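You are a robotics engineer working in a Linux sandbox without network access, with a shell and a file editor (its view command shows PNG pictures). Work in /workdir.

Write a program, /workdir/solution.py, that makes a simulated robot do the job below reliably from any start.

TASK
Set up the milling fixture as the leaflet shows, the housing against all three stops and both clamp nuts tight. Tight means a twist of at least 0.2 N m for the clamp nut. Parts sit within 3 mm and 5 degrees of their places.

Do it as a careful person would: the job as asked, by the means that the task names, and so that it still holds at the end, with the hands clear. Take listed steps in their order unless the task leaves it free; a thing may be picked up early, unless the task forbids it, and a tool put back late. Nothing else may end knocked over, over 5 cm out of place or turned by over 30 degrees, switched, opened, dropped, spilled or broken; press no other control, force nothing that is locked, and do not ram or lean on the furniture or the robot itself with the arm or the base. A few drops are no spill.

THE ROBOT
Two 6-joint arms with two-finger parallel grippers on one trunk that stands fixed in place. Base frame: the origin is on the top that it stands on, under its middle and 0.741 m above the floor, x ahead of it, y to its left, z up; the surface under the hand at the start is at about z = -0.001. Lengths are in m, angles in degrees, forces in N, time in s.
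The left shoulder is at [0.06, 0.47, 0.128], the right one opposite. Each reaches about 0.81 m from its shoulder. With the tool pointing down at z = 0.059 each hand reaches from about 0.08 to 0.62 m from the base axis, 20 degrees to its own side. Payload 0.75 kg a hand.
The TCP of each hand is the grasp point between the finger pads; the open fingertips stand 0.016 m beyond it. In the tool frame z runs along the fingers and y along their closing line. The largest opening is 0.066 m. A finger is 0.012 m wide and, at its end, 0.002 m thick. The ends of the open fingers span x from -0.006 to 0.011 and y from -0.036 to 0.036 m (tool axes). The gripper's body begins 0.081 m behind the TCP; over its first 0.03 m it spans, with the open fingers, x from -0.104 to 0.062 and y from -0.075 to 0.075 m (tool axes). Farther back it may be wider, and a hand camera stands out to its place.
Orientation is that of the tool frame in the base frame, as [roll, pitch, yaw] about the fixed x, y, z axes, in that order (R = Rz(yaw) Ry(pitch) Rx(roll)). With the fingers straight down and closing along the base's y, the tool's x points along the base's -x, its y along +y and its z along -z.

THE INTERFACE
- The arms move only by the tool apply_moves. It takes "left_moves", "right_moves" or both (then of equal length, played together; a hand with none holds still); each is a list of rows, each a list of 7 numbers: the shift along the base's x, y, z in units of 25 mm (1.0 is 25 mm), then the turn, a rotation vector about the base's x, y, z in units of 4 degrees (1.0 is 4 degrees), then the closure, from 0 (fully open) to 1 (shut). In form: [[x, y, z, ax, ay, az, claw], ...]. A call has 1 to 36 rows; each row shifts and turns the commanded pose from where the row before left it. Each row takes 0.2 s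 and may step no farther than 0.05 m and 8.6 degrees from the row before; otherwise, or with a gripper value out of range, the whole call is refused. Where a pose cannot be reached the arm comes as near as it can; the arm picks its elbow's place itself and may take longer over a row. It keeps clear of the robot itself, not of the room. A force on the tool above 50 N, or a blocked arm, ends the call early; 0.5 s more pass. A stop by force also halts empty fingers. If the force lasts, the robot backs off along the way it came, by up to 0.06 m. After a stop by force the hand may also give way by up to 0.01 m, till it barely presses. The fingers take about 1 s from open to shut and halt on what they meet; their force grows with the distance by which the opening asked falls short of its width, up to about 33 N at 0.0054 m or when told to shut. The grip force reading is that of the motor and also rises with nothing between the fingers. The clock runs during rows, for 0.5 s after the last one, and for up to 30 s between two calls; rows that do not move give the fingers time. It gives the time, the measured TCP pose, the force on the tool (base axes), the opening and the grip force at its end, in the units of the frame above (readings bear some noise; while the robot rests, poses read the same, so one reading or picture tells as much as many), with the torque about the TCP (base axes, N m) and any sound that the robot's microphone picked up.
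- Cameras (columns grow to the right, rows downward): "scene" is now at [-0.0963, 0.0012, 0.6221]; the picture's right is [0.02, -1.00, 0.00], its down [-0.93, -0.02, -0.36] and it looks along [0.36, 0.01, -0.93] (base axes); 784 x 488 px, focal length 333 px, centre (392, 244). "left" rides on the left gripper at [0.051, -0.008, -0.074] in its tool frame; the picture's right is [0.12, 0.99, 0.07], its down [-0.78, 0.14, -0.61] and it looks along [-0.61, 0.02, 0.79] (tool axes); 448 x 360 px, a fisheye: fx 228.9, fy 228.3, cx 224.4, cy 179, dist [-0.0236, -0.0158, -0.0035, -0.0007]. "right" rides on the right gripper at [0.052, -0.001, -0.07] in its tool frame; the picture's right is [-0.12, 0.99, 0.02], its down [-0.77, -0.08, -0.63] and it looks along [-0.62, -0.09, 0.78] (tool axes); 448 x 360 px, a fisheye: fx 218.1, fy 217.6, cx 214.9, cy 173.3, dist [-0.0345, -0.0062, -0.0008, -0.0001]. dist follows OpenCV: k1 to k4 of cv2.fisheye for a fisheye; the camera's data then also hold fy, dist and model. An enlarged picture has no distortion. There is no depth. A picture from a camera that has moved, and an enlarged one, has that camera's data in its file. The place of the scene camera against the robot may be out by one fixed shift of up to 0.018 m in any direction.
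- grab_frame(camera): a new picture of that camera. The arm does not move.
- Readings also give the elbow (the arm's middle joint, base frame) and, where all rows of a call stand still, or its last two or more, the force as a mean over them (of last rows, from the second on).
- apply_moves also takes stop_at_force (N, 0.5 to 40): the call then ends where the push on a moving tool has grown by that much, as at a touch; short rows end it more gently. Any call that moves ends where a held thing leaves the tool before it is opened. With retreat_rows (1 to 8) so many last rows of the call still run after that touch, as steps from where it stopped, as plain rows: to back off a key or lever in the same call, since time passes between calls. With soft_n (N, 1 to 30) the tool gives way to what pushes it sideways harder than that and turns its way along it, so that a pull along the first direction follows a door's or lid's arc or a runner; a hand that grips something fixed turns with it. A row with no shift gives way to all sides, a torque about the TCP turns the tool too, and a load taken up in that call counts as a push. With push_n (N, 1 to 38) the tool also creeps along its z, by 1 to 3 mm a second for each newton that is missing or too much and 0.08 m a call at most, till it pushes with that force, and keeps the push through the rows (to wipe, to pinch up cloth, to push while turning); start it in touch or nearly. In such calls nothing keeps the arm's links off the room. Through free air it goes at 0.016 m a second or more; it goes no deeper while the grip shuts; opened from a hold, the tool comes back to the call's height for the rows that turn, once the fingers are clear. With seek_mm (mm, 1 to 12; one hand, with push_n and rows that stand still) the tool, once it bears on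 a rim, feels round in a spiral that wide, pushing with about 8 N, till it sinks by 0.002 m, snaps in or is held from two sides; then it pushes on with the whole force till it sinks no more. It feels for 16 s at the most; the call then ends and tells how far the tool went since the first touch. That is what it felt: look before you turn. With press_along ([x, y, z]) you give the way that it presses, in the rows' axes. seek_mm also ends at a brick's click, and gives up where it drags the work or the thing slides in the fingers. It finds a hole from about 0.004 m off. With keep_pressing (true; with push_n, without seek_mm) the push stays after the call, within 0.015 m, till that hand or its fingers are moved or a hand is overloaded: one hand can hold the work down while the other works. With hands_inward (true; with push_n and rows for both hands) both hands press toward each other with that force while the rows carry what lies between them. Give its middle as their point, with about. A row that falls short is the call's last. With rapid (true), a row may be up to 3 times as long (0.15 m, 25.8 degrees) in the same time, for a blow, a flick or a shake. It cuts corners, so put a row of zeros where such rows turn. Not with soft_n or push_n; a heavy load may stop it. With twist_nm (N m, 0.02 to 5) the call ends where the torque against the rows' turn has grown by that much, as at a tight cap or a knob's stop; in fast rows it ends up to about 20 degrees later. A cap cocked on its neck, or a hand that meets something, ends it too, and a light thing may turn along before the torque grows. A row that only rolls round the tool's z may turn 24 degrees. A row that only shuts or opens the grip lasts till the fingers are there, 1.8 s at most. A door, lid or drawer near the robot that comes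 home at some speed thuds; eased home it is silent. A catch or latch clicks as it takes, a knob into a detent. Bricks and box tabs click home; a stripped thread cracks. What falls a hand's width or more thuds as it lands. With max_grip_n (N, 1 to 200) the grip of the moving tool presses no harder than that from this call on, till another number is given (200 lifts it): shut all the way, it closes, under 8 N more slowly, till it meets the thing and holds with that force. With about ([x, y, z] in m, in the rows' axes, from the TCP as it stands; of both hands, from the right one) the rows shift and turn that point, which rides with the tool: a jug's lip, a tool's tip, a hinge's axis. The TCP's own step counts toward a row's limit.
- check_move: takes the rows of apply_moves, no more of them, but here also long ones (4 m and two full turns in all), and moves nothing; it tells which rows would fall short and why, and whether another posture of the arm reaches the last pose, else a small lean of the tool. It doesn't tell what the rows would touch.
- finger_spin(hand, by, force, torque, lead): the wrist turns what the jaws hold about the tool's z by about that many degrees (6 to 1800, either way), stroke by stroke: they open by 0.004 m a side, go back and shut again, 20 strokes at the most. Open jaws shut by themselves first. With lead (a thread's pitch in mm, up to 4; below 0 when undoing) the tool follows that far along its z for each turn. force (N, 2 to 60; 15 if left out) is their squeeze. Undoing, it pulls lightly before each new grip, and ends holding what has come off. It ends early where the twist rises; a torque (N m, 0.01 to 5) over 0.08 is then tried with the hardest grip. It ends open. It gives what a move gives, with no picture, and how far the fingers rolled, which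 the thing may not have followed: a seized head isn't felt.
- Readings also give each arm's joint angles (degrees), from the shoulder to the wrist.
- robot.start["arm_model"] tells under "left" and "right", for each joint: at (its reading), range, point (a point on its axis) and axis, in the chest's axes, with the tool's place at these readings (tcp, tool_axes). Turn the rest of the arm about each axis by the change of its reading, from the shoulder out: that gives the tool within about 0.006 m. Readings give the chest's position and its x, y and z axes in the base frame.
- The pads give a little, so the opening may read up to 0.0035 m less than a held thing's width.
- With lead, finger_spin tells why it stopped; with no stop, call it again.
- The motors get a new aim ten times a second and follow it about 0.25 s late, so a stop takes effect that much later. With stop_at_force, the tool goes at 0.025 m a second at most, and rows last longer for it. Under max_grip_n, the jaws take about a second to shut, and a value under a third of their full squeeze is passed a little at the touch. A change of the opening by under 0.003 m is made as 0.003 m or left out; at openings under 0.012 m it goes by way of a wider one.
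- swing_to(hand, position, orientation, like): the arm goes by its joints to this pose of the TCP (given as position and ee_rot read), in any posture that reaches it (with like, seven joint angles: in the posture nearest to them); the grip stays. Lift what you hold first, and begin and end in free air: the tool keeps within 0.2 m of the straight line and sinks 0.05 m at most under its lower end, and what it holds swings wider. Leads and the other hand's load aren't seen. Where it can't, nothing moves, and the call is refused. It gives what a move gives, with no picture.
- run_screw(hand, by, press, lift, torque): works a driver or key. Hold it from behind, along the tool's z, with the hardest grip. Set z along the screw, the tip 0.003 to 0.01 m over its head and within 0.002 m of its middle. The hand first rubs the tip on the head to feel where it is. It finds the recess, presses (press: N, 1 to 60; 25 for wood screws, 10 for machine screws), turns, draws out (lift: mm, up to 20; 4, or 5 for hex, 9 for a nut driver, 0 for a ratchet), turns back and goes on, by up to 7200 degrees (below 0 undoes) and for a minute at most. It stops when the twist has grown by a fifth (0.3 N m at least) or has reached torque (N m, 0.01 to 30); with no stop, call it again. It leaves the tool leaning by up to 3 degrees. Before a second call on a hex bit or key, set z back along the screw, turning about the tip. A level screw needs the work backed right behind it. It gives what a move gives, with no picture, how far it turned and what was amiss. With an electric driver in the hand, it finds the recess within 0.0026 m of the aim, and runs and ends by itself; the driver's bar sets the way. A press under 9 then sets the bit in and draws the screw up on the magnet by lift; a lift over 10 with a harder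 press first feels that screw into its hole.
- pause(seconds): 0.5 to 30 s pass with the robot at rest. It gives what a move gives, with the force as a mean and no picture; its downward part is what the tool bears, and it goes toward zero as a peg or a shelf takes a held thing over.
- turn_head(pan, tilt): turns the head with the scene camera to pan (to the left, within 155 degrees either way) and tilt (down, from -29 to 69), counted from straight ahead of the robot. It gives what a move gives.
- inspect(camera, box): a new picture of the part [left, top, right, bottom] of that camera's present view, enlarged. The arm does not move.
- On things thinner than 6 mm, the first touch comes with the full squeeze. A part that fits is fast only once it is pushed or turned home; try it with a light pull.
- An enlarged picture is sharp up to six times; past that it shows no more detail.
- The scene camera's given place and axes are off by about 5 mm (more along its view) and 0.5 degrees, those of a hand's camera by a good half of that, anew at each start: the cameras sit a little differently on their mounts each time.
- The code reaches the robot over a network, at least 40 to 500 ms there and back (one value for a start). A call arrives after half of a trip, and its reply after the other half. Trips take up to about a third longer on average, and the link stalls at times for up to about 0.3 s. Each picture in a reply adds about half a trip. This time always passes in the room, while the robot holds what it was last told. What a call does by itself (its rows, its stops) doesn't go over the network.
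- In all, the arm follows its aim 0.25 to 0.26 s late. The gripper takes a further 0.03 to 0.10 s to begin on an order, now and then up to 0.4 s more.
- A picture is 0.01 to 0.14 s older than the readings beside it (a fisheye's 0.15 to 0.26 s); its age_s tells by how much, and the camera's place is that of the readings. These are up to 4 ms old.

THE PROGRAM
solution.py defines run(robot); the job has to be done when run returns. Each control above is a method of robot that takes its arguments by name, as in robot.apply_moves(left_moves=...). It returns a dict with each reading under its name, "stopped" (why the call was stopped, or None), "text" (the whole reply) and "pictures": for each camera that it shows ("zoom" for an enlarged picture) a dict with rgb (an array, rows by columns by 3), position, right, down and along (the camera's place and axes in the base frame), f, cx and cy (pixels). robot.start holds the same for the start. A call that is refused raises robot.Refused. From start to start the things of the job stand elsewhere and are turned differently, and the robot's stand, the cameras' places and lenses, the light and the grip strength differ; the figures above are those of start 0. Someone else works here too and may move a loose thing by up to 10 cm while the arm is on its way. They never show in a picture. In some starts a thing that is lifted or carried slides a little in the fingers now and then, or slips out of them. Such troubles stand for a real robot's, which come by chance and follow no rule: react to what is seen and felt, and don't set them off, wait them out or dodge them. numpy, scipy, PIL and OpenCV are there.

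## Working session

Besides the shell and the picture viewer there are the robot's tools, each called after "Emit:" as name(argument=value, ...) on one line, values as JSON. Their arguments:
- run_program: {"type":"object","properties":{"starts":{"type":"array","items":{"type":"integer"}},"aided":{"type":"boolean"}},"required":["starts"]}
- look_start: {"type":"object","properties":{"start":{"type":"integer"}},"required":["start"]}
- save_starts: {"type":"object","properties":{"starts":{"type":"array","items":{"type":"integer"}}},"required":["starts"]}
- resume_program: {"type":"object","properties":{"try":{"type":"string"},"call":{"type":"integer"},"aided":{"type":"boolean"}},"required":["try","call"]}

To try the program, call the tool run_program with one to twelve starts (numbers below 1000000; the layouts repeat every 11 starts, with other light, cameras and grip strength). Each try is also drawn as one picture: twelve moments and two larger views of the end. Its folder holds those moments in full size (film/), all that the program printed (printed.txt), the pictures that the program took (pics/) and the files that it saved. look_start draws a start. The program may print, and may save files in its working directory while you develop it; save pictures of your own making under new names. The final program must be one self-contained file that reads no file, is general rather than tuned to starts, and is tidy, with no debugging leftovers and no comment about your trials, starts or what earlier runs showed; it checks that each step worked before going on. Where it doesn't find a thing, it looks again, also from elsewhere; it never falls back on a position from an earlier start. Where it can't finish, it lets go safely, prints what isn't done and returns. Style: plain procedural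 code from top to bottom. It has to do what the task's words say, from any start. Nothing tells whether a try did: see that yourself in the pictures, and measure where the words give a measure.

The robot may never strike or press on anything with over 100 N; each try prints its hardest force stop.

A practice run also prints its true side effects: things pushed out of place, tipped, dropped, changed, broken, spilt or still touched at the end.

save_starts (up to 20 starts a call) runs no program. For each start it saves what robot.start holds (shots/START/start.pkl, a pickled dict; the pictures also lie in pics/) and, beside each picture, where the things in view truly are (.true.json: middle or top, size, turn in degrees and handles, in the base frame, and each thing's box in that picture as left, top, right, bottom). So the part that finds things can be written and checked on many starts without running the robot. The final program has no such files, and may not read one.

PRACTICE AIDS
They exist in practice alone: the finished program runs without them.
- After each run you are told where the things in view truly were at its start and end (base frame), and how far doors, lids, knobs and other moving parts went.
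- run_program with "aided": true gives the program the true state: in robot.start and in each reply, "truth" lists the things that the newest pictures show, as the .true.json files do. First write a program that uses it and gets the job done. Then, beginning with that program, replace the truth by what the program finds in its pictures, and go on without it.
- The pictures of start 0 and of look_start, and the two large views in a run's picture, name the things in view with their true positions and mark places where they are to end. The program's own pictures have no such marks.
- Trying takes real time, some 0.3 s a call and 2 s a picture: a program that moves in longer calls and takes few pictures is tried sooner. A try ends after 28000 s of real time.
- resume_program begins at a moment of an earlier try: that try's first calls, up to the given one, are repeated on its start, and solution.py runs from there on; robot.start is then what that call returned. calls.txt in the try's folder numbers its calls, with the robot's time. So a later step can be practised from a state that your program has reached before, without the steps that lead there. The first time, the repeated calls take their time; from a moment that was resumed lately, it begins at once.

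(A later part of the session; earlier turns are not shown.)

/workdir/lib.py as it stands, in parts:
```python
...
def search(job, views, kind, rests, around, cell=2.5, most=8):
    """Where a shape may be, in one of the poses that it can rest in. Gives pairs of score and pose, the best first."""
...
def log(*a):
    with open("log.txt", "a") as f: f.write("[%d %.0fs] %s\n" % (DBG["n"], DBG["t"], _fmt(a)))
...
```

```bash
cd /workdir && cat src/l_nut.py src/z_main.py src/dbg.py x9.py
```

```text
# ---------------------------------------------------------------- the nuts

def stroke_from_here(job, carry, height):
    """Tool poses that turn the held nut clockwise as far as there is room, down its thread from a height over the seat."""
    arm, seat = carry["arm"], seat_pose(job, carry["seat"])
    goals = [seat @ spin @ arm["grip"] for spin in carry["stroke"]]
    rolls = [joints_for(arm, T)[5] - arm["joints"][5] for T in goals]
    return [shifted(T, UP * (height - PITCH * job["scale"] * roll / 360)) for T, roll in zip(goals, rolls) if roll > 5]


def start_nut(job, carry):
    """Turn the nut that rests on its stud and try it with a light pull. Tells whether its thread took."""
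    arm, seat = carry["arm"], seat_pose(job, carry["seat"])
    move(arm, stroke_from_here(job, carry, held_height(arm, seat) - 2.5), touching=True, twist_nm=MOST_TWIST)
    here, height = tool_pose(arm), held_height(arm, seat)
    for rise in (1, 2.5, 4, 5.5):
        move(arm, [shifted(here, UP * rise)], touching=True)
        trace("pull", held_height(arm, seat), arm["force"], near_truth(seat))  #DBG
        if held_height(arm, seat) > height + 1.5:
            log("MISSED nut", height)  #DBG
            return not move(arm, [shifted(here, UP * 12)], 3, rest=1, stop_at_force=18)
        if rise > 2 and arm["force"][2] < -10:
            break
    return True


def grip_anew(job, carry, height):
    """Open, turn back and take the nut again. Tells whether the hand holds it."""
    arm, seat = carry["arm"], seat_pose(job, carry["seat"])
    move(arm, [shifted(tool_pose(arm), UP * .5)], touching=True)
    set_opening(arm, opening(arm["hold"]["span"], 14))
    arm["grip"] = shifted(grip_pose(job, "nut", 0, 0), UP * 2)
    goals = [shifted(seat @ spin @ arm["grip"], UP * height) for spin in carry["stroke"]]
    move(arm, [shifted(T, UP) for T in goals[:0:-1] if joints_for(arm, T)[5] < arm["joints"][5]] + goals[:1], rest=1)
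    settle(arm, goals[0], (1.2, 1.4))
    set_opening(arm, 0)
    return holding(arm)


def tighten(job, nut, carry):
    """Run the nut down, in short bites once it bears, till it has stood the twist several times. Tells whether that is over."""
    def gained():
        return np.array(twists) - min(np.median(twists[:9]), .12)

    arm, seat = carry["arm"], seat_pose(job, carry["seat"])
    twists, tight = job["twists"].setdefault(carry["seat"], [0.0]), False
    for _ in range(30):
        height = -min(NUT_TRAVEL, PITCH * (.4 + len(twists) / 8.4)) * job["scale"]
        if tight or len(twists) > 120 or not grip_anew(job, carry, height):
            break
        goals = stroke_from_here(job, carry, held_height(arm, seat))
        offs = []  #DBG
        while goals and not tight:
            count = 1 if gained()[-2:].max() > TIGHT / 2 else 3
            free = move(arm, goals[:count], touching=True, twist_nm=MOST_TWIST)
            stalled = "torque grew" in (arm["reply"]["stopped"] or "")
            twists.append(MOST_TWIST if stalled else arm["reply"][arm["side"] + "_torque"][2])
            tight = (gained() > TIGHT).sum() >= 5 or (gained()[-2:] > 2 * TIGHT).all()
            astray = norm((tool_pose(arm) @ inv(arm["grip"]) - seat)[:2, 3])
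            offs.append(astray)  #DBG
            goals = goals[count:] if free and astray < (2.5 if gained()[-1] > TIGHT / 2 else 4) else []
        trace("stroke", len(twists), "aim %.1f" % height, held_height(arm, seat), np.array(twists[-len(offs):]), np.round(offs, 1), near_truth(seat))  #DBG
    let_go(job, arm, "nut")
    nut["pose"] = shifted(seat, UP * height)
    if len(twists) > 120:
        print("Not done: the fingers slip on a nut before its twist is surely reached.")
    return tight or len(twists) > 120
# ---------------------------------------------------------------- the job

def measure_robot(job, pan, tilt):
    """Find the plate from the head and measure both arms against it. Tells whether that worked."""
    job["robot"].turn_head(pan=pan, tilt=tilt)
    job["lens"] = job["robot"].grab_frame(camera="scene")["pictures"]["scene"]
    job["camera"] = given_camera(job["lens"])
    view = scene_view(job, box_corners((20, -290, 14), (380, 290, 14)) + [0, 8 * pan, 0])
    seen = sight_plate(view, pose((200, 8 * pan, 14), rot_z(-90)), 1, (290, 180), 180)
    if not seen:
        return False
    job["first plate"], job["sight"] = view["pose"] @ inv(seen[0]), (seen[0], sight_weight(seen[1]))
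    for arm in job["arms"]:
        arm["sights"] = []
    job.pop("fit", None)
    misfit = adjust(job)
    job["grey"] = plate_grey(job, dict(view, pose=job["camera"]))
    job["arms"][1]["wall"] = find_wall(job)
    find_leaflet(job)
    for arm in job["arms"]:
        for sight in CALIBRATION_VIEWS:
            look_at_plate(job, arm, *sight)
            if len(arm["sights"]) == 1 or sight is CALIBRATION_VIEWS[-1]:
                misfit = adjust(job)
        park(job, arm)
    return misfit < 2 and all(len(arm["sights"]) >= 5 for arm in job["arms"])


def get_ready(job):
    """Measure the robot and find the parts. Tells whether the work can begin."""
    for arm in job["arms"]:
        move(arm, [shifted(tool_pose(arm), UP * 20), parking_pose(arm)], rest=2)
        look_at_fingers(arm)
    if not any(measure_robot(job, pan, tilt) for pan, tilt in ((0, 66), (0, 63), (12, 66), (-12, 66))):
        return False
    find_leaflet(job)
    survey(job, table_views(job))
    if lacking(job):
        log("HAND VIEWS at first", lacking(job))  #DBG
        survey(job, hand_table_views(job))
    note_racks(job)
    return True


def next_part(job, kind, seat):
    """The part that is on its way to a seat, or else of the loose ones of its kind the one toward the seat's side."""
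    loose = [thing for thing in job["things"] if thing["kind"] == kind and not thing["done"]]
    begun = [arm["held"] for arm in job["arms"] if arm["held"]] or [thing for thing in loose if thing["meant for"] == seat]
    rank = sorted(step[1] for step in open_steps(job) if step[0] == kind).index(seat)
    loose = begun or sorted(loose, key=lambda thing: -thing["pose"][1, 3])[:rank + 1]
    return loose[-1] if loose else None


def look_round(job, step):
    """See anew where the plate and the loose parts are: from the head and, if the step's part is lacking, from the hands."""
    for arm in job["arms"]:
        park(job, arm)
    find_plate(job)
    views = table_views(job)
    for thing in job["things"]:
        if not thing["done"] and all(arm["held"] is not thing for arm in job["arms"]):
            around = [body for body in bodies(job, thing, racks=False) if body[0] is not MAST]
            if seen_at(job, views, thing["kind"], thing["pose"], around)[0] < .3:
                log("LOST", thing["kind"], thing["pose"][:3, 3])  #DBG
                forget(job, thing)
    survey(job, views, step)
    if step[0] in lacking(job):
        log("HAND VIEWS")  #DBG
        survey(job, hand_table_views(job), step)


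def sits_right(job, thing, seat):
    off = inv(seat_pose(job, seat)) @ thing["pose"]
    turn = 0 if SHAPES[thing["kind"]]["round"] else heading(off[:, 0])
    if not near_seat(job, thing, seat):
        return False
    log("placed", thing["kind"], off[:3, 3], turn)  #DBG
    if thing["kind"] == "housing":
        gaps = apply(off, HOLES[3:6]) - HOLES[3:6]
        return max(-gaps[0, 1], -gaps[1, 1], gaps[2, 0]) < .3 + .15 * job["presses"] and norm(off[:2, 3]) < 3
    return thing["kind"] == "nut" or norm(off[:3, 3]) < 2.5 and abs(turn) < 3


def advance(job, thing, seat):
    """Carry a part to its seat or to a stopover, unless it sits right already. Tells whether that went as planned."""
    thing["meant for"] = seat
    carry = plan_carry(job, thing, seat)
    if not carry:
        forget(job, thing)
        job["doubted"].append(thing["pose"])
        return False
    arm = carry["arm"]
    make_way(job, arm)
    if not (arm["held"] or approach(job, thing, carry) and (sits_right(job, thing, seat) or take_hold(job, thing, carry))):
        job["failed"].append(carry["from"]["pose"] @ carry["grip"])
        return False
    if arm["held"] and not put_down(job, thing, carry):
        job["failed"] += [carry["to"]["pose"] @ carry["grip"]] * int(holding(arm))
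        return False
    if sits_right(job, thing, seat):
        thing["seat"] = seat
        thing["done"] = thing["kind"] != "nut" or tighten(job, thing, carry)
    return True


def recover(job, step, stuck):
    """After a mishap: note a part that has left the fingers, put one back that won't go in, and look round."""
    for arm in job["arms"]:
        if arm["held"] and not holding(arm):
            forget(job, arm["held"])
            arm["held"], arm["claw"], job["checked"] = None, 0.0, False
        elif arm["held"] and stuck:
            put_back(job, arm)
    look_round(job, step)


def work(job):
    """Take the leaflet's steps in their order. Before a nut goes on, the parts that it will clamp are checked again."""
    tries = dict.fromkeys(STEPS, 0)
    while open_steps(job) and max(tries.values()) < 12:
        step = kind, seat = open_steps(job)[0]
        held = any(arm["held"] for arm in job["arms"])
        if kind == "nut" and not job["checked"] and not held:
            job["checked"] = True
            clamped = [nut[0] for nut in job["twists"]]
            for thing in job["things"]:
                if thing["kind"] == "housing" and not clamped or thing["kind"] == "strap" and thing["seat"][0] not in clamped:
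                    thing["done"] = False
            continue
        checkpoint(job)  #DBG
        tries[step] += 1
        thing = next_part(job, kind, seat)
        if not (thing and advance(job, thing, seat)):
            log("TROUBLE", kind, [(bool(arm["held"]), arm["width"]) for arm in job["arms"]])  #DBG
            tries[step] += 3 * (not thing)
            recover(job, step, held)


def run(robot):
    robot = Spy(robot)  #DBG
    job = {"robot": robot, "things": [], "racks": [], "failed": [], "doubted": [], "first tones": {}, "twists": {},
           "presses": 0, "checked": False}
    if restore(job): work(job); return finish(job)  #DBG
    job["arms"] = [make_arm(robot, side) for side in ("left", "right")]
    if get_ready(job):
        work(job)
        finish(job)
    else:
        print("Not done: the fixture's plate could not be found and measured.")


def finish(job):
    for arm in job["arms"]:
        if arm["held"]:
            put_back(job, arm)
        park(job, arm)
    for kind, seat in open_steps(job):
        print(f"Not done: the {kind} at ({seat[0]:.0f}, {seat[1]:.0f}) mm on the plate.")
    final_report(job); gap_report(job)  #DBG
import pickle, time, os
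np.set_printoptions(precision=2, suppress=True, linewidth=220)
DBG = {"n": 0, "t": 0.0, "t0": time.time(), "truth": None, "job": None}
def _fmt(a): return " ".join("%.2f" % x if isinstance(x, (float, np.floating)) else str(x) for x in a)
def log(*a):
    with open("log.txt", "a") as f: f.write("[%d %.0fs] %s\n" % (DBG["n"], DBG["t"], _fmt(a)))
def trace(*a): log("   .", *a)
def keep_view(view, arm):
    view["id"] = DBG["n"]
    os.makedirs("views", exist_ok=True)
    d = {k: v for k, v in view.items() if k not in ("rgb", "tone")}
    d["png"] = cv2.imencode(".png", view["rgb"])[1]
    if arm: d.update(joints=arm["joints"], side=arm["side"], mount=arm["mount"], errors=arm["errors"], held=arm.get("held"))
    job = DBG["job"]
    if job: d["job"] = {k: v for k, v in job.items() if k not in ("robot", "arms", "lens", "sights", "first tones")}
    pickle.dump(d, open("views/%03d.pkl" % DBG["n"], "wb"))
class Spy:
    def __init__(s, r): s.r = r; s.start = r.start; s.Refused = r.Refused; DBG["truth"] = r.start.get("truth")
    def __reduce__(s): return (int, ())
    def __getattr__(s, k):
        def f(**kw):
            out = getattr(s.r, k)(**kw)
            DBG["n"] += 1; DBG["t"] = out.get("t", DBG["t"])
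            if out.get("truth"): DBG["truth"] = out["truth"]
            if k != "inspect":
                with open("calls.pkl", "ab") as fh: pickle.dump((DBG["n"], k, kw, {a: b for a, b in out.items() if a != "pictures"}), fh)
            return out
        return f
def truth(name): return [t for t in DBG["truth"] or [] if t["name"] == name]
def checkpoint(job):
    d = {k: v for k, v in job.items() if k not in ("robot", "first tones")}
    if not os.path.exists("tones.pkl"): pickle.dump({k: v.astype("f2") for k, v in job["first tones"].items()}, open("tones.pkl", "wb"))
    pickle.dump(d, open("ck%d.pkl" % DBG["n"], "wb")); log("checkpoint", DBG["n"])
def restore(job):
    robot = job["robot"]; DBG["job"] = job
    if "arm_model" in robot.start and robot.start.get("t", 0) == 0: return False
    me = os.getcwd().split("start")[-1].split("_")[0]
    run, n = [l.split() for l in open("/workdir/resume.txt") if l.split()[0].endswith("start" + me)][-1]
    job.update(pickle.load(open("/workdir/runs/%s/ck%s.pkl" % (run, n), "rb"))); DBG["n"] = int(n)
    for a in job["arms"]: a["robot"] = robot; a.setdefault("grey", job["grey"])
    if os.path.exists("/workdir/runs/%s/tones.pkl" % run): job["first tones"] = pickle.load(open("/workdir/runs/%s/tones.pkl" % run, "rb"))
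    return True
TRUE_NAMES = {"housing": "bearing housing", "strap": "strap clamp", "nut": "clamp nut"}
def versus(job, kind, T):
    p = apply(T, SHAPES[kind]["middle"] * job["scale"]); c = truth(TRUE_NAMES.get(kind, kind))
    if not c: return ""
    t = min(c, key=lambda t: norm(np.array(t["centre"]) * 1000 - p))
    return "TRUE%s tilt %s/%.1f" % ((np.array(t["centre"]) * 1000 - p).round(1), t["tilt"], angle_between(T[:3, 2], UP))
def near_truth(T):
    return [(t["centre"], t.get("yaw"), t["tilt"]) for t in truth("clamp nut") + truth("strap clamp") if norm(np.array(t["centre"][:2]) * 1000 - T[:2, 3]) < 25]
def final_report(job):
    view = scene_view(job, apply(job["plate"], box_corners((-150, -80, 0), (150, 80, 60))))
    seated = [t for t in job["things"] if t["seat"]]
    plate, score = refine([(view, [placed(job, t["kind"], t["pose"]) for t in seated])], SHAPES["plate"], job["plate"], job["scale"], on_a_top(job["plate"], 4, 1), 4)
    set_plate(job, plate); out = []
    for t in seated:
        if t["kind"] in ("housing", "strap"):
            T, sc = refine([(view, [b for b in bodies(job, t) if b[0] is not MAST])], SHAPES[t["kind"]], t["pose"], job["scale"], on_a_top(t["pose"], 2, 2), 2.5)
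            out.append("%s %.2f %s" % (t["kind"], sc, to_vector(inv(seat_pose(job, t["seat"])) @ T)[[0, 1, 5]].round(1)))
    log("END real", time.time() - DBG["t0"], "open", len(open_steps(job)), *out)
DROPS = {}
def drop_hook(job, arm, where):
    start = int(os.getcwd().split("start")[-1].split("_")[0]); i = STEPS.index(open_steps(job)[0])
    if DROPS.get(start, {}).get(i, (None,))[0] == where and i not in job.setdefault("dropped", []):
        job["dropped"].append(i); step, tilt = DROPS[start][i][1:]
        T = shifted(tool_pose(arm), UP * step[2])
        move(arm, [T, shifted(T, [step[0], step[1], 0]) @ pose(PADS, rot_y(tilt)) @ pose(-PADS)], 20); set_opening(arm, 66); move(arm, [shifted(tool_pose(arm), UP * 40)]); set_opening(arm, 0)
        log("DROP HOOK", arm["held"]["kind"])
def gap_report(job, tag="END"):
    s = job["scale"]; H = [t for t in job["things"] if t["kind"] == "housing" and t["seat"]]
    if not H: return
    arm = job["arms"][1]; out = []; make_way(job, arm)
    eye = apply(job["plate"], np.array([-53, 31, 0]) * s) + UP * 200
    goals = [pointing_down([0, 0, 0], heading(job["plate"][:, 0]) + yaw) for yaw in (-30, 0, -60, 30, 60)]
    goals = [shifted(T, eye - (T @ camera_seat(arm))[:3, 3]) for T in goals]
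    goal = min(goals, key=lambda T: leeway(arm, T) < 0 or clearance(job, T, 66) < 5)
    arm["claw"] = 0.0
    travel(job, arm, goal); settle(arm, goal, (2, 5))
    view = hand_view(arm, apply(job["plate"], box_corners((-95, -58, 0), (60, 58, 42)) * s))
    parts = [b for b in bodies(job) if b[0] is not SHAPES["plate"]["solids"]] + [own_fingers(arm)]
    plate, p = refine([(view, parts)], SHAPES["plate"], job["plate"], s, on_a_top(job["plate"], 2, .5, .5), 3); set_plate(job, plate)
    view = hand_view(arm, apply(job["plate"], box_corners((-72, -33, 20), (54, 50, 42)) * s))
    B, b = refine([(view, bodies(job, H[0]) + [own_fingers(arm)])], SHAPES["housing"], H[0]["pose"], s, on_a_top(H[0]["pose"], 2, 1), 2)
    for hole in HOLES[3:6]:
        P = [t for t in job["things"] if t["seat"] and norm(np.array(t["seat"][:3]) - hole) < 1][0]
        A, a = refine([(view, bodies(job, P) + [own_fingers(arm)])], SHAPES["stop pin"], P["pose"], s, on_a_top(P["pose"], 2, 0), 2)
        c = (inv(B) @ A)[:3, 3]
        out.append("%.2f(%.1f)%s" % (max(c[1] - 28 * s, -c[0] - 50 * s) - 9.5 * s, a, ((inv(plate) @ A)[:2, 3] - hole[:2] * s).round(1)))
    log(tag, "gaps", view["id"], *out, "H", to_vector(inv(plate) @ B)[[0, 1, 5]].round(1), b, p)
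    if tag == "END": park(job, arm)
for _s in range(400):
    _r=np.random.default_rng(_s+500)
    DROPS[_s]={i:((1,(*_r.uniform(-25,25,2),60),0) if _r.random()<.15 and i!=6 else (0,(*_r.uniform(-20,20,2),_r.uniform(40,110)),_r.uniform(-10,10))) for i in range(14)}
def tighten(job, nut, carry):
    return True
_work = work
def work(job):
    for _ in range(3):
        _work(job)
        if not open_steps(job): return
        kind, seat = open_steps(job)[0]; log("GAVE UP", kind)
        if kind in ("housing", "strap") or any(a["held"] for a in job["arms"]): return
        if kind not in lacking(job): forget(job, next_part(job, kind, seat))
        job["things"].append({"kind": kind, "pose": seat_pose(job, seat), "seat": seat, "done": True, "meant for": seat})
```

```bash
cd /workdir && cat t38.py; cat t39.py; cat t31.py; cat t36.py; cat ed.py; cat ev.sh; cat dev.py | head -60
```

```text
# per-drop summary: t38.py RUN
import sys,glob,re
for d in sorted(glob.glob('runs/%s_start*'%sys.argv[1])):
    out=''
    for l in open(d+'/log.txt'):
        l=re.sub(r'\s+',' ',l)
        if 'DROP HOOK' in l or 'left the tool' in l: out+='\n%s %s %s:'%(d.split('start')[1],l.split()[0][1:],l.split('HOOK')[1][:6] if 'HOOK' in l else 'SLIP');first=True
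        elif not out: continue
        elif '] plan ' in l: out+=' P%s'%re.search(r'up \[.* (\S+?) ?\]',l.split('->')[0]).group(1)
        elif 'NO PLAN' in l: out+=' NP%s'%re.search(r'PLAN \D+(\d+)',l).group(1)
        elif '] look ' in l and float(re.search(r'look \D+([\d.]+)',l).group(1))<=.35: out+=' blind'
        else:
            for k,v in (('TROUBLE','!'),('HAND VIEWS','H'),('MISSED','m'),('TWIN','tw'),('STOP','S'),('SWUNG','sw'),('GAVE UP',' GAVEUP'),('not settled','ns')):
                if k in l: out+=v
    print('\n'.join(x[:150] for x in out.split('\n')),end='')
# where did the dropped part land; first survey's candidates
from t31 import *
import re
ims=[]
for d in sorted(glob.glob('runs/%s_start*'%sys.argv[1])):
    L=[re.sub(r'\s+',' ',l) for l in open(d+'/log.txt')]
    for i,l in enumerate(L):
        if 'DROP HOOK' not in l or 'housing' in l: continue
        n=int(l.split()[0][1:]);out=[];kind=l.split('HOOK ')[1].strip()
        for m in L[i+1:]:
            if 'checkpoint' in m: break
            g=re.search(r'survey '+kind+r' ([\d.]+) \[(.*?)\].*up \[.* (\S+?) ?\] \w+ TRUE\[(.*?)\] tilt (\d+)',m)
            if g: out.append('%s:%s'%(g.group(1)[1:],'F' if norm(np.array(g.group(4).split(),float))>25 else 'd%.0f,z%.0f,t%s/%.0f'%(norm(np.array(g.group(4).split(),float)[:2]),float(g.group(4).split()[2]),g.group(5),np.arccos(float(g.group(3)))/DEG)))
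        print(d.split('start')[1],n,kind[:5],*out[:5])
from dev import *
import lib,sys
from lib import *
lib.log=lib.trace=lambda *a:print(*a)
def ck(run,n):
    J=pickle.load(open('runs/%s/ck%d.pkl'%(run,n),'rb'));return J
lib.cramped=lambda j,h:0
if __name__=='__main__':
  J=ck('024_start24',592);print(J['plate'][:3,3],heading(J['plate'][:,0]),J['scale'])
  for t in J['things']:
    if t['kind'] in('nut','leaflet'): print(t['kind'],t['pose'][:3,3],heading(t['pose'][:,0]))
  for t in J['things']:
    if t['kind']=='nut':
        H=holds(J,t,t['pose'],LEANS);print({s:min([h['cost'] for h in H if h['manner'][0]==s and h['manner'][2]==0],default=None) for s in('left','right')})
  for st in stopovers(J,[t for t in J['things'] if t['kind']=='nut'][0]):
        T=seat_pose(J,st);H=holds(J,[t for t in J['things'] if t['kind']=='nut'][0],T,LEANS);print(T[:3,3],{(s,l):np.round(min([h['cost'] for h in H if h['manner'][0]==s and (h['manner'][2]==0 or l)],default=-1),1) for s in('left','right') for l in (0,1)})
  t=[t for t in J['things'] if t['kind']=='nut'][0]
  for x in range(60,381,20):
    row=''
    for y in range(160,-161,-20):
        T=pose((x,y,J['table']))
        room=min(distances(ring(16,5)+T[:3,3],*b).min() for b in bodies(J))
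        if room<0: row+='   #';continue
        H=holds(J,t,T,[0]);c=sum(min([h['cost'] for h in H if h['manner'][0]==s],default=np.inf) for s in('left','right'))
        row+='%4.0f'%c if c<999 else '   .'
    print(x,row)
# offline re-survey + plan at a checkpoint after a drop: t36.py run_start ck firstview
from t31 import *
import time
lib.versus=lambda *a:''
for a in sys.argv[1:]:
    r,n,v0=a.split(':');run='%s_start%s'%tuple(r.split('_'));J=ck(run,int(n));step=open_steps(J)[0] if n!='666' else STEPS[-2];it=iter(range(int(v0),int(v0)+6))
    n0=min(int(os.path.basename(f)[2:-4]) for f in glob.glob('runs/'+run+'/ck*'));it0=iter(range(n0-5,n0+1));J['first tones']={}
    lib.scene_view=lambda *a:lv('runs/'+run,next(it0));table_views(J)
    lib.scene_view=lambda *a:lv('runs/'+run,next(it))
    J['things']=[t for t in J['things'] if t['done'] or t['kind']!=step[0]]
    print('==',a);t0=time.time();survey(J,table_views(J),step);t1=time.time()
    for t in J['things']:
        if t['kind']==step[0] and not t['done'] and not upright(t['pose']):
            for i in range(5):
                c=plan_carry(J,t,step[1])
                if not c or c['seat']==step[1]: break
                t['pose']=seat_pose(J,c['seat'])
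    print('times',t1-t0,time.time()-t1)
import re
def sub(p,*pairs):
    s=open(p).read()
    for a,b in zip(pairs[::2],pairs[1::2]):
        assert s.count(a)==1,(p,a,s.count(a))
        s=s.replace(a,b)
    open(p,'w').write(s)
def redef(p,name,new):
    s=open(p).read();a=s.index('def %s('%name);m=re.search(r'\n\n\n(?=\S)',s[a:]);b=a+m.start()+1 if m else len(s)
    s=s[:a]+(new.strip('\n')+'\n'+s[b:] if new else s[b+2:])
    open(p,'w').write(s.rstrip('\n')+'\n')
# usage: ev.sh RUN [width]
for d in runs/$1_start*; do echo "== $d"; grep -h "TROUBLE\|MISSED\|STOP\|SWUNG\|HEARD\|PLATE\|not settled\|END\|Error\|LOST\|TWIN\|NO PLAN\|HAND VIEWS\|DROP HOOK" $d/log.txt | sed 's/; the commanded pose is now the measured one//; s/ (\(left\|right\) hand)//; s/stopped in //' | tr -s ' ' | cut -c1-${2:-130}; done
import json,cv2,numpy as np,pickle,glob,os
from scipy.spatial.transform import Rotation as Ro
from mont import mont
np.set_printoptions(precision=2,suppress=True,linewidth=200)
def load(path):
    p=json.load(open(path[:-4]+'.json'))
    for k in ('position','right','down','along','dist'):
        if k in p: p[k]=np.array(p[k])
    p['rgb']=cv2.imread(path)[:,:,::-1].copy()
    return p
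def lastrun(start=None):
    r=sorted(glob.glob('/workdir/runs/*_start%s'%('*' if start is None else start)),key=lambda s:int(os.path.basename(s).split('_')[0]))
    return r[-1]
def lv(run,n=None):
    d=pickle.load(open(run if n is None else '%s/views/%03d.pkl'%(run,n),'rb'))
    d['rgb']=cv2.imdecode(d.pop('png'),1); d['tone']=np.log(d['rgb'].astype('f4')+20)
    return d
def views(run): return [lv(f) for f in sorted(glob.glob(run+'/views/*.pkl'),key=lambda f:int(os.path.basename(f)[:-4]))]
def calls(run):
    out=[]
    with open(run+'/calls.pkl','rb') as f:
        while True:
            try: out.append(pickle.load(f))
            except EOFError: return out
def bgr(v,k=1):
    im=cv2.resize(v['rgb'][:,:,::-1],None,fx=k,fy=k,interpolation=cv2.INTER_CUBIC if k>=1 else cv2.INTER_AREA).copy()
    cv2.putText(im,str(v.get('id','')),(3,14),0,0.5,(0,255,255),1); return im
def dots(im,uv,k=1,c=(0,255,0),r=1):
    for u,v in np.reshape(uv,(-1,2)):
        if abs(u)<5000 and abs(v)<5000: cv2.circle(im,(int(round(((u+.5)*k-.5)*16)),int(round(((v+.5)*k-.5)*16))),int(r*12),c,-1,cv2.LINE_AA,4)
    return im
def grid(v,o,eu,ev,ur,vr,size=500,step=5):
    import lib
    k=size/max(ur[1]-ur[0],vr[1]-vr[0])
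    u,w=np.meshgrid(ur[0]+np.arange(int((ur[1]-ur[0])*k))/k,vr[1]-np.arange(int((vr[1]-vr[0])*k))/k)
    P=np.array(o)+u[...,None]*np.array(eu)+w[...,None]*np.array(ev)
    im=lib.sample(v['rgb'],lib.project(v,P))[:,:,::-1]; im=(255*(im/255.)**.7).astype('u1');g=im.copy()
    for a in range(int(np.ceil(ur[0]/step))*step,int(ur[1]),step):
        x=int(round((a-ur[0])*k));cv2.line(g,(x,0),(x,9999),(0,255,0),1)
        if a%(2*step)==0: cv2.putText(im,str(a),(x+1,12),0,.38,(0,0,255),1)
    for a in range(int(np.ceil(vr[0]/step))*step,int(vr[1]),step):
        y=int(round((vr[1]-a)*k));cv2.line(g,(0,y),(9999,y),(0,255,0),1)
        if a%(2*step)==0: cv2.putText(im,str(a),(1,y-1),0,.38,(0,0,255),1)
    return cv2.addWeighted(im,.8,g,.2,0)
```

```bash
cd /workdir && python3 t38.py 030 | cut -c1-170
```

```text
10 91  rest :! P0.! P0.! NP0! P0.! P0.! P0.! P0.! NP0! P0.! P0.! P0. GAVEUP P1.
10 372  rest :! P1. P1.
10 428  stop :! P1. blind! P1. blind! NP0! P0. P1.
10 538  stop :! P1.! P1.! P1.sw P1. blind! P0.6swm P1.
10 725  stop :! NP0! P0. blind! P-0.5 blind! NP0!H P0. blind! P-0.8 blind!H P0. blind! P0. blind!H P0. blind!H P0. blind!H P0. blind! GAVEUP P1.
10 991  housi:! P1. blind! P1. blind! P1. blind! P1. blind! P1. blind!H!H!H GAVEUP
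4 95  rest :!H P1. P1.
4 171  rest :!H P0.5! P0.5!H P1. blind!H P0.5 blind!H P1. blind!H NP96! P-0.8 blind!H P0.5 blind!H P1. blind!H P1. blind!H NP96!H GAVEUP!H!H!H GAVEUP 
4 645  stop :! P0. blind! P0. blind! P1. blind! P0.ns! P0. P1.
4 778  stop :! P0. P1.
4 839  stop :! P1.swm blind! P0.5 blindswnsmswnsmSswnsmSswSnsmSSnsmSSnsmS! P0.4nsmSnsSmnsmnsmSSnsmSSnsm! P0.4mswSnsmSSnsmSSnsmSSnsmSSnsmS! P0.3swSSnsm
4 1223  housi:! P1. blind! P1. blind! P1. blind! P1. blind!H!H!H GAVEUP
6 91  rest :! P0. blind! P1. P0. blind! P0.
6 179  rest :! P0. P0. P1.
6 267  rest :! P0. P1.
6 331  stop :! NP0! P0.! P-0.! P-0.! P-0.! NP0! P0.! P0.! P0. P0. P1.
6 597  stop :! P1. P1.
6 632  stop :! P1.sw P1.
6 698  housi:! P1. P1.
6 764  heel :! NP0! P1. blind! NP0! P1. blind! NP0! P0.5 blind! NP0! P0.4 blind! NP0! P0.5 blind! NP0!H GAVEUP P1.
6 921  heel :! P1. P1.
6 979  setti:! P1. blind! P1. blind! P1. blind! P1. blind! P1. blind! P1. blind!H P1. blind!H!H GAVEUP P1.
6 1171  strap:! P1. P1.
6 1237  strap:! P1.tw! P1. P1. P1. P1. P1.
6 1362  nut :! P1. P1. P1. P1. P1.
6 1499  nut :! P1. P1. P1. P1.tw! P-1. blindtw! P1. blindtw! P-1.tw! P1. blind! P1. blind! P-1. blind! P0.sw P1.
7 95  rest :! P0. P1.
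7 162  rest :! P-0.9 blind! P0.! P0.! P0. P0. P1.
7 331  rest :! P1.mmmmmm! P1.swmmmmmm!S P1. blind! P1. blind! P1. blind! P1. blind! NP0! P0.5 blind! P1.mnsmmmmm! P1.mmmnsmmm!S P1. blind! GAVEUP P1.
7 851  stop :! P1. blind! P1. blind! P1. blind! P1.sw P1.
7 966  stop :! NP0! NP0! P0.4 blind! NP0! P0. blind! P0. blind blind!H P1. blind! NP0! P-0.8 blind!H P-0.6 blind!H P1. blind!H GAVEUP P1.
7 1202  stop :! P1.swswmmmmmm! P1.mmmmmm!S P1. blind! P1.! P1.swswmmm! P0. P0. P1.
7 1604  housi:! P1.
7 1630 SLIP:! P1. blind! P1. blind blind! P1. blind! P1. blind!H!H!H GAVEUP
8 94  rest :! P0.sw P1.
8 153  rest :! NP0! NP0! NP0! P-0.8 blind!H P1.! P-0.8 blind!H!H!H GAVEUP P1.
8 363  stop :! P1. blind! P1. blind! P1.! P1.! P1. blind! P1. blind! P0. blind! P-1. blind! P1. blind! P0. blind! P0.5 blind! GAVEUP P1.
8 576  stop :! P0.! P0.! P0. P0. P1.
8 721  stop :! P-0.5 P0. P1.
8 812  housi:! P1. blind! P1. blind! P1. blind!H!H!H GAVEUP
9 90  rest :! P0. P1.
9 153  rest :! P1.swmmmmmm! P1.mnsmmmmm!S P1.swmmmmmm! P1.nsmmmmmnsm!S P0. P0.m P1.ns! P1.
9 696  rest :! P0. P0. P1.
9 786  stop :! P1.swswmmmmmm! P1.m P1.
9 952  stop :! P1.! P1.! P1.swswmnsmmmmm! P1.mmmmmm!S P1. blind! P1.sw blind! P0. P1.
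9 1314  stop :! P0.5! P0. P1.
9 1402  housi:! P1. blind! P1. P1.
9 1493  heel :! P1.swswm blind! P0.5 blind! P-0.8 P0. P1.
9 1659  heel :! P0. P0.m P1.
9 1766  setti:! P1. blind! P1. blind! P1. blind! P1. blind! P0. blind!H NP0! P1. blind!H! GAVEUP P1.
9 1928  strap:! P1.tw! P1.mmmmmnsm! P1.nsmmmmmm! P1.mmnsmmmm! P1.swnsmmnsmmmm! P1.nsmmmmmm! P1.mmmmmm! P1.tw! P1.tw! P1. blind! NP0! GAVEUP
```

```bash
cd /workdir && cat lg.py t34.py; python3 lg.py 030_10 985-1030 w170 | head -30; echo; python3 lg.py 030_7 1600-1670 w170 | head -40
```

```text
import sys,re,glob
run=glob.glob('/workdir/runs/%s'%sys.argv[1].replace('_','_start'))[0];R=[tuple(map(int,a.split('-'))) for a in sys.argv[2:] if a[0]!='w']
w=[int(a[1:]) for a in sys.argv[2:] if a[0]=='w'] or [200]
print('==',sys.argv[1])
for l in open(run+'/log.txt'):
    m=re.match(r'\[(\d+) \d+s\] *(.*)',l)
    if m and any(a<=int(m.group(1))<=b for a,b in R): print(m.group(1),re.sub(' +',' ',m.group(2)).replace('; the commanded pose is now the measured one','').replace('[ ','[')[:w[0]])
# t34.py out run:x,y,z:from-to ... : crops round a point in scene and hand views
from dev import *
from lib import *
import sys
ims=[]
for a in sys.argv[1:]:
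    r,p,rg=a.split(':');run='runs/%s_start%s'%tuple(r.split('_'));p=np.array(p.split(','),float);lo,hi=map(int,rg.split('-'));got=[]
    for n in range(lo,hi+1):
        if not os.path.exists('%s/views/%03d.pkl'%(run,n)): continue
        v=lv(run,n);px=project(v,p)
        if in_picture(v,px,25): got.append((pixels_per_mm(v,p),'side' in v,v,px))
    for hand in (False,True):
        g=[x for x in got if x[1]==hand]
        if not g: continue
        z,_,v,px=max(g,key=lambda x:x[0]);k=300/(130*z)
        im=cv2.warpAffine(v['rgb'][:,:,::-1],np.array([[k,0,150-k*px[0]],[0,k,150-k*px[1]]]),(300,300),flags=cv2.INTER_CUBIC)
        cv2.putText(im,'%s %d'%(r,v['id']),(3,14),0,.5,(0,255,255),1);ims.append(im)
mont(ims,'v/a.png',4)
== 030_10
985 held 0.70 [0.17 -0.05 0.05 0.03 -0.05 -0.38] TRUE[3.5 0.1 -1. ] tilt 0/0.1
991 DROP HOOK housing
991 TROUBLE housing [(False, 34.0), (True, 0.0)]
994 plate from the head 0.80 [0.02 0.01 0. ]
1000 . survey housing 0.63 [261.05 -277.86 -6.34] -95.68 up [0. 0. 1.] True TRUE[2.9 0.9 -0.6] tilt 0/0.0
1000 checkpoint 1000
1002 plan housing [261. -278. -6.] up [0. 0. 1.] -> [-0. 0. 12. 0.] ('right', 7) lean 0 span 60 cost 0.01 [43. 12. 122. 2. 45. -40.] [75. 43. 65. 2. 71. -20.]
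1005 look housing 0.04 [-6.28 6.11 -0. ] -7.28 TRUE[-10.8 53.8 -0.6] tilt 0/0.0
1005 TROUBLE housing [(False, 34.0), (False, 65.9)]
1008 plate from the head 0.80 [-0. 0. 0.]
1014 . survey housing 0.63 [241.17 -218.71 -6.34] -95.63 up [0. 0. 1.] True TRUE[2.8 0.7 -0.6] tilt 0/0.0
1014 checkpoint 1014
1016 plan housing [241. -219. -6.] up [0. 0. 1.] -> [-0. 0. 12. 0.] ('right', 7) lean 0 span 60 cost 0.01 [54. 17. 115. 2. 47. -30.] [75. 43. 65. 2. 71. -20.]
1019 look housing 0.67 [-0.3 0.74 0.18] -0.17 TRUE[3.1 -0. -0.8] tilt 0/0.0
1021 look housing 0.70 [0.15 0.06 0.1 ] 0.00 TRUE[3. -0.1 -0.9] tilt 0/0.0
1021 . settled 0 [0.16 0.11] 0.33 tilt [0.16 -0.01 0.46]
1027 . settled 5 [1.08 -0.21] -0.01 tilt [0.54 -0.39 -0.53]
1028 gripped -0.19 [-1.44 0.03 -0.18 -0.24 0.19 0.33] [-1.2 1. 1.4]
1029 held 0.70 [-0.05 -0.02 -0.02 0.05 -0.19 -0.37] TRUE[3.1 -0.3 -0.7] tilt 0/0.3

== 030_7
1604 DROP HOOK housing
1604 TROUBLE housing [(False, 28.9), (True, 0.0)]
1606 plate from the head 0.77 [-0.1 0.55 0. ]
1612 . survey housing 0.63 [149.08 -331.32 -4.95] -64.91 up [0. 0. 1.] True TRUE[-0.1 0.3 -0.4] tilt 0/0.0
1612 checkpoint 1612
1613 . refused inf [147.59 -328.15 22.76] [57. -9. 143. 1. 46. -56.] t: row 6, 7 
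1615 plan housing [149. -331. -5.] up [0. 0. 1.] -> [-0. 0. 12. 0.] ('right', 8) lean 12 span 54 cost 0.70 [68. -2. 139. -10. 53. -38.] [72. 34. 81. -3. 76. -15.]
1618 look housing 0.67 [0.4 0.33 0.14] -0.16 TRUE[-0.5 -0. -0.6] tilt 0/0.0
1620 look housing 0.70 [-0.2 0.2 -0.03] 0.07 TRUE[-0.3 -0.2 -0.5] tilt 0/0.0
1621 . settled 1 [0.67 -0.53] -0.26 tilt [-0. -0.09 0.05]
1625 . settled 3 [0.67 0.48] 0.34 tilt [0.19 -0.63 -0.07]
1626 gripped -0.13 [0.53 0.87 1.15 -0.39 0.83 0.07] [-2.4 -0.9 3.2]
1627 held 0.68 [0.37 0.04 0.01 0.08 0.01 -0.3 ] TRUE[0.4 0.3 -0.6] tilt 0/0.3
1630 STOP right stopped in row 4 (right hand): the held thing left the tool [0.5 -0.5 -0.8]
1630 TROUBLE housing [(False, 28.9), (True, 0.0)]
1632 plate from the head 0.78 [0.04 0.03 0. ]
1638 . survey housing 0.62 [153.32 -330.62 -4.95] -70.37 up [0. 0. 1.] True TRUE[-0.3 0.6 -0.4] tilt 0/0.0
1638 checkpoint 1638
1639 . refused 15 [152.14 -327.32 22.76] [56. -8. 143. 1. 46. -52.] t: row 7 
1642 plan housing [153. -331. -5.] up [0. 0. 1.] -> [-0. 0. 12. 0.] ('right', 8) lean 12 span 54 cost 0.69 [66. -1. 138. -9. 53. -35.] [72. 34. 81. -3. 76. -15.]
1645 look housing 0.68 [0.23 0.33 0.34] -0.26 TRUE[-0.5 0.3 -0.8] tilt 0/0.0
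1647 look housing 0.71 [0.09 -0.26 0.04] 0.03 TRUE[-0.6 0.5 -0.8] tilt 0/0.0
1648 . settled 1 [0.54 0.84] 0.41 tilt [-0.21 -0.14 -0.05]
1653 . settled 4 [-0.27 0.09] 0.13 tilt [0.28 -0.59 -0.18]
1654 gripped -0.13 [-0.52 -0.26 -0.1 -0.54 0.39 -0.01] [-0.9 -0.8 -0.6]
1655 held 0.66 [0.14 0.22 0.04 0.06 0.18 -0.22] TRUE[0.5 0.5 -1.1] tilt 0/0.4
1660 . held 0.59 0.59 [-0.01 -0.05 -0.12 -0.01 0.11 0.13] swung 0.60 [-0.03 -0.08 -0.14 -0.01 0.2 0.16] 
1660 held 0.59 [-0.01 -0.05 -0.12 -0.01 0.11 0.13] TRUE[0.2 0.3 -0.7] tilt 1/0.6
1661 plate 0.73 [0.14 -0.08 -0.48] 0.02 z 0.08
1663 . held 0.62 0.62 [-0. -0.04 0.01 -0. 0.06 0.08] swung 0.62 [0. -0.05 0.03 0. 0.11 0.09] 
1663 held 0.62 [-0. -0.04 0.01 -0. 0.06 0.08] TRUE[0.4 0.2 -1.3] tilt 1/0.7
1664 plate 0.73 [0.18 0.05 0.15] 0.02 z 0.23
1664 . settled 0 [-0.34 0.15] 0.39 tilt [0.05 -0.65 -0.3 ]
1668 . settled 3 [0.21 -0.62] 1.48 tilt [0.56 -0.33 0.61]
1669 . feel [-0.3 0.51 -0.22] 3.79 [-0.9 -4.1 2.5]
1670 . feel [-0.3 0.51 -0.22] 6.78 [-1.6 -4.2 7. ]
```

```bash
cd /workdir && for a in "030_10 1045-1130" "030_7 1675-1730" "030_8 860-920" "030_4 1270-1330"; do python3 lg.py $a w150 | grep -v "\. settled\|\. feel\|\. held\|plate\|checkpoint\|press" | head -9; done
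```

```text
== 030_10
1058 look housing 0.06 [3.74 3.75 0. ] -8.26 TRUE[-33.9 -3.8 -13.9] tilt 0/0.0
1058 TROUBLE housing [(False, 34.0), (False, 65.9)]
1067 . survey housing 0.67 [149.86 6.67 17.14] -97.13 up [0. 0. 1.] True TRUE[3.1 0.3 -1.1] tilt 0/0.0
1069 plan housing [150. 7. 17.] up [0. 0. 1.] -> [-0. 0. 12. 0.] ('left', 0) lean 0 span 60 cost 0.01 [-79. 40. 72. -1. 66. 18.] [-75. 41. 69. -1. 69. 9.]
1072 look housing 0.68 [-0.45 -0.2 0.02] -0.24 TRUE[3.6 0.5 -1.1] tilt 0/0.0
1074 look housing 0.71 [0.01 0.13 -0.18] -0.02 TRUE[3.6 0.4 -0.9] tilt 0/0.0
1082 gripped -0.19 [-0.29 -0.44 0.22 -0.15 0.27 0. ] [0.2 -0.6 -0.1]
1083 held 0.68 [0.04 0.14 -0.04 -0.06 -0.13 -0.04] TRUE[3.4 0.5 -1. ] tilt 0/0.2
== 030_7
1681 look housing 0.31 [0.99 -3.66 -0.04] -0.03 TRUE[0.4 2.3 -5.3] tilt 9/0.0
1681 TROUBLE housing [(False, 28.9), (False, 64.60000000000001)]
1690 . survey housing 0.46 [197.36 -99. 16.39] -95.05 up [0. 0. 1.] True TRUE[-3.4 3. 6.2] tilt 9/0.0
1692 plan housing [197. -99. 16.] up [0. 0. 1.] -> [-0. 0. 12. 0.] ('right', 7) lean 0 span 54 cost 0.25 [69. 28. 93. 1. 59. -14.] [70. 27. 92. 1. 61. -18.
1695 look housing 0.35 [-3.15 2.19 0.17] 4.23 TRUE[-0.2 0.8 6.1] tilt 9/0.0
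1698 look housing 0.34 [0.14 -0.35 0.11] -0.04 TRUE[-0.4 1.2 5.9] tilt 9/0.0
1698 TROUBLE housing [(False, 28.9), (False, 64.60000000000001)]
1707 . survey housing 0.35 [197.47 -98.94 16.18] -95.08 up [0. 0. 1.] True TRUE[-3.5 2.9 6.4] tilt 9/0.0
== 030_8
861 look housing 0.27 [0.62 -0.46 0.1 ] 0.20 TRUE[0.5 0.4 -5.5] tilt 9/0.0
861 TROUBLE housing [(False, 31.0), (False, 65.9)]
870 . survey housing 0.36 [197.59 15.07 27.52] -93.41 up [0. 0. 1.] True TRUE[2.4 1.9 -5.4] tilt 9/0.0
872 plan housing [198. 15. 28.] up [0. 0. 1.] -> [-0. 0. 12. 0.] ('right', 7) lean 0 span 59 cost 0.00 [75. 46. 62. -0. 70. -14.] [75. 46. 61. -0. 71. -18
875 look housing 0.24 [1.7 0.62 0.16] 3.53 TRUE[0.7 1.3 -5.6] tilt 9/0.0
875 TROUBLE housing [(False, 31.0), (False, 65.9)]
884 . survey housing 0.33 [200.04 -33.05 14.79] 85.73 up [0. 0. 1.] True TRUE[-0. 50. 7.3] tilt 9/0.0
886 plan housing [200. -33. 15.] up [0. 0. 1.] -> [-0. 0. 12. 0.] ('right', 8) lean 12 span 59 cost 13.89 [72. 30. 91. 4. 45. 161.] [76. 56. 43. -3. 90. -
== 030_4
1270 look housing 0.24 [1.22 -3.28 -0.05] 0.82 TRUE[-2.9 1.5 -5.9] tilt 9/0.0
1270 TROUBLE housing [(False, 28.400000000000002), (False, 63.0)]
1279 . survey housing 0.40 [202.86 22.27 31.9 ] -93.13 up [0. 0. 1.] True TRUE[-0.9 0.7 -5.9] tilt 9/0.0
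1281 plan housing [203. 22. 32.] up [0. 0. 1.] -> [-0. 0. 12. 0.] ('right', 7) lean 0 span 52 cost 0.00 [74. 47. 58. 1. 75. -14.] [74. 48. 57. 1. 75. -18.]
1284 look housing 0.24 [1.36 -2. -0.03] 3.36 TRUE[-2.2 2.7 -5.9] tilt 9/0.0
1284 TROUBLE housing [(False, 28.400000000000002), (False, 66.0)]
1293 . survey housing 0.31 [205.74 -20.38 20.67] 86.82 up [0. 0. 1.] True TRUE[-3.7 43.4 5.3] tilt 9/0.0
1295 plan housing [206. -20. 21.] up [0. 0. 1.] -> [-0. 0. 12. 0.] ('left', 1) lean 12 span 52 cost 8.08 [-72. 56. 44. -2. 93. -160.] [-68. 31. 85. -11. 55
```

```bash
cd /workdir && cat > t40.py <<'E'
import sys,glob,re,numpy as np,collections
np.set_printoptions(precision=2,suppress=True,linewidth=200)
D=collections.defaultdict(list)
for r in sys.argv[1:]:
  for d in sorted(glob.glob('runs/%s_start*'%r)):
    kind=None;prev=''
    for l in open(d+'/log.txt'):
        m=re.search(r'\] plan (\D+) \[',l)
        if m: kind=m.group(1)
        m=re.search(r's\] held ([\d.]+)',l)
        if m: D[kind,'rest' if 'gripped' in prev else 'held'].append(float(m.group(1)))
        m=re.search(r's\] look \D+ ([\d.]+)',l)
        if m: D[kind,'look'].append(float(m.group(1)))
        prev=l
for k in sorted(D): print(k,len(D[k]),np.sort(D[k])[:5],np.percentile(D[k],[25,50,90]))
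E
python3 t40.py 024; python3 lg.py 030_4 839-960 w150 | grep -v "\. settled\|\. feel\|\. held\|plate\|checkpoint\|press" | head -40
```

```text
('heel post', 'held') 48 [0.53 0.55 0.6  0.6  0.61] [0.64 0.67 0.71]
('heel post', 'look') 66 [0.46 0.49 0.5  0.51 0.53] [0.62 0.74 0.84]
('heel post', 'rest') 22 [0.49 0.61 0.62 0.62 0.63] [0.64 0.72 0.77]
('housing', 'held') 22 [0.56 0.58 0.58 0.61 0.63] [0.64 0.67 0.7 ]
('housing', 'look') 65 [0.04 0.57 0.59 0.61 0.62] [0.67 0.69 0.73]
('housing', 'rest') 14 [0.54 0.62 0.63 0.64 0.65] [0.64 0.67 0.71]
('nut', 'held') 57 [0.5  0.56 0.57 0.59 0.59] [0.64 0.66 0.7 ]
('nut', 'look') 87 [0.02 0.48 0.53 0.55 0.56] [0.61 0.66 0.72]
('nut', 'rest') 29 [0.57 0.59 0.6  0.62 0.62] [0.64 0.67 0.69]
('rest pad', 'held') 70 [0.66 0.67 0.67 0.67 0.67] [0.69 0.72 0.77]
('rest pad', 'look') 101 [0.69 0.69 0.7  0.7  0.71] [0.74 0.77 0.82]
('rest pad', 'rest') 33 [0.25 0.65 0.67 0.68 0.68] [0.7  0.73 0.76]
('setting block', 'held') 23 [0.62 0.64 0.64 0.64 0.65] [0.67 0.74 0.8 ]
('setting block', 'look') 33 [0.63 0.64 0.66 0.66 0.67] [0.7  0.74 0.76]
('setting block', 'rest') 11 [0.61 0.65 0.66 0.67 0.69] [0.67 0.69 0.75]
('stop pin', 'held') 79 [0.56 0.57 0.57 0.58 0.58] [0.61 0.64 0.68]
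('stop pin', 'look') 99 [0.52 0.55 0.55 0.56 0.56] [0.63 0.67 0.78]
('stop pin', 'rest') 33 [0.54 0.55 0.58 0.58 0.59] [0.6  0.63 0.68]
('strap', 'held') 44 [0.62 0.63 0.63 0.64 0.64] [0.66 0.7  0.77]
('strap', 'look') 116 [0.07 0.24 0.26 0.45 0.46] [0.56 0.65 0.74]
('strap', 'rest') 23 [0.62 0.62 0.63 0.63 0.63] [0.64 0.67 0.7 ]
== 030_4
839 DROP HOOK stop pin
839 TROUBLE stop pin [(True, 0.0), (False, 28.400000000000002)]
847 . survey stop pin 0.70 [315.28 332.82 18.91] 0.00 up [0. 0. 1.] True TRUE[-12.3 -7.8 11. ] tilt 0/0.0
849 plan stop pin [315. 333. 19.] up [0. 0. 1.] -> [-60. -21. 0. 0.] ('left', 2) lean 12 span 18 cost 4.26 [-17. 8. 122. -22. 49. -97.] [-73. 36. 80. 0. 7
852 look stop pin 0.42 [-8.94 -5.17 0.01] 0.00 TRUE[-3.3 -2.6 11. ] tilt 0/0.0
854 look stop pin 0.45 [0.78 1.94 0. ] 0.00 TRUE[-4.1 -4.6 11. ] tilt 0/0.0
857 gripped -1.28 [0.07 0.93 0.86 -0.52 -0.15 -0.07] [-0.2 1.4 1.9]
858 held 0.26 [-0.05 -0.09 -0. 0.01 0.02 -0. ] TRUE[-3.2 -4.6 11. ] tilt 0/0.5
863 held 0.34 [0.72 0.02 -3.53 -0. 0.01 0. ] TRUE[-2.4 2.5 6.3] tilt 1/0.3
866 held 0.47 [-1.83 -0.03 -0.36 -0.01 -12.24 0. ] TRUE[-0.2 7.7 8.3] tilt 1/12.0
875 MISSED 1 16.41
877 held 0.48 [-1.09 -0.02 2.39 -0.01 -0.03 0. ] TRUE[-1.1 4.7 12.4] tilt 13/0.3
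884 . home [0.97 2.22 2.75] [0.2 0.4 7.7]
885 . home [1.21 2.18 2.58] [0.8 0.1 11.4]
886 . home [1.23 2.69 1.99] [-0.2 2. 12.6]
892 look stop pin 0.31 [-1.26 -1.11 -0. ] 0.00 TRUE[-3. 45.7 1.3] tilt 90/0.0
892 TROUBLE stop pin [(False, 28.400000000000002), (False, 28.400000000000002)]
901 . survey stop pin 0.47 [182.38 119.94 29.81] -252.54 up [-0.87 -0.02 0.49] True TRUE[-1.7 0. -4.8] tilt 90/60.7
901 . survey stop pin 0.28 [291.34 -136.48 41.95] -14.77 up [-0.56 0. -0.83] False TRUE[-57.6 130.3 -10.9] tilt 0/146.3
903 plan stop pin [182. 120. 30.] up [-0.9 -0. 0.5] -> [-60. -21. 0. 0.] ('left', 6) lean 36 span 18 cost 7.22 [-68. 9. 123. -6. 25. 4.] [-77. 52. 60. 9. 
906 look stop pin 0.38 [-0.27 4.77 0.17] -8.00 TRUE[-2.2 -5.2 -4.5] tilt 90/65.9
908 look stop pin 0.35 [0.22 2.95 -0.26] -5.14 TRUE[-3. -8.3 -4.1] tilt 90/67.2
917 gripped -1.98 [0.44 0.59 0.32 0.41 0.32 -0.17] [-1.5 1.7 0.1]
918 held 0.15 [0.07 -0.11 0. 0.01 0. 0. ] TRUE[-3. -8.4 -4.2] tilt 90/67.2
920 . travel (0, 50) 14.70 13.70
923 held 0.63 [2.23 -0.04 6.7 0.01 -18.08 -0. ] TRUE[-2.8 -0.8 -3. ] tilt 21/17.9
926 held 0.61 [-0.05 -0.01 0.04 0.01 -0.06 0. ] TRUE[-2.5 -0.8 -3.2] tilt 5/1.8
928 RESYNC [0.12 3.41 -2.41 0.19 0.95 0.37]
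928 not settled 1 [-0.14 -0.3 -11.23] [-0.8 3.4 14.3]
929 MISSED 1 20.60
931 held 0.55 [6.32 0.12 -2.84 -0. -3.16 0. ] TRUE[-3. -2. -1.1] tilt 7/3.5
932 not settled 0 [-0.57 -1.76 -10. ] [-1.3 3.3 13.4]
933 MISSED 2 22.48
934 STOP left , approached as far as the arm can: row 2 (row 2: joint 5 at its end (1 is at the shoulder); short by 0.006 m and 0.0 degrees)
935 held 0.70 [4.63 0.01 -2.69 0. -6.65 -0. ] TRUE[-3.4 -1.4 -0.9] tilt 10/9.1
936 not settled 0 [0.1 0.52 -10.07] [-1.2 0.2 12.6]
937 MISSED 3 25.74
938 STOP left , approached as far as the arm can: row 7 (row 7: joint 5 at its end (1 is at the shoulder); short by 0.004 m and 2.0 degrees)
939 held 0.74 [1.38 -0.01 -0.78 -0. -3.45 0. ] TRUE[-3.6 -1.5 -0.7] tilt 15/13.8
```

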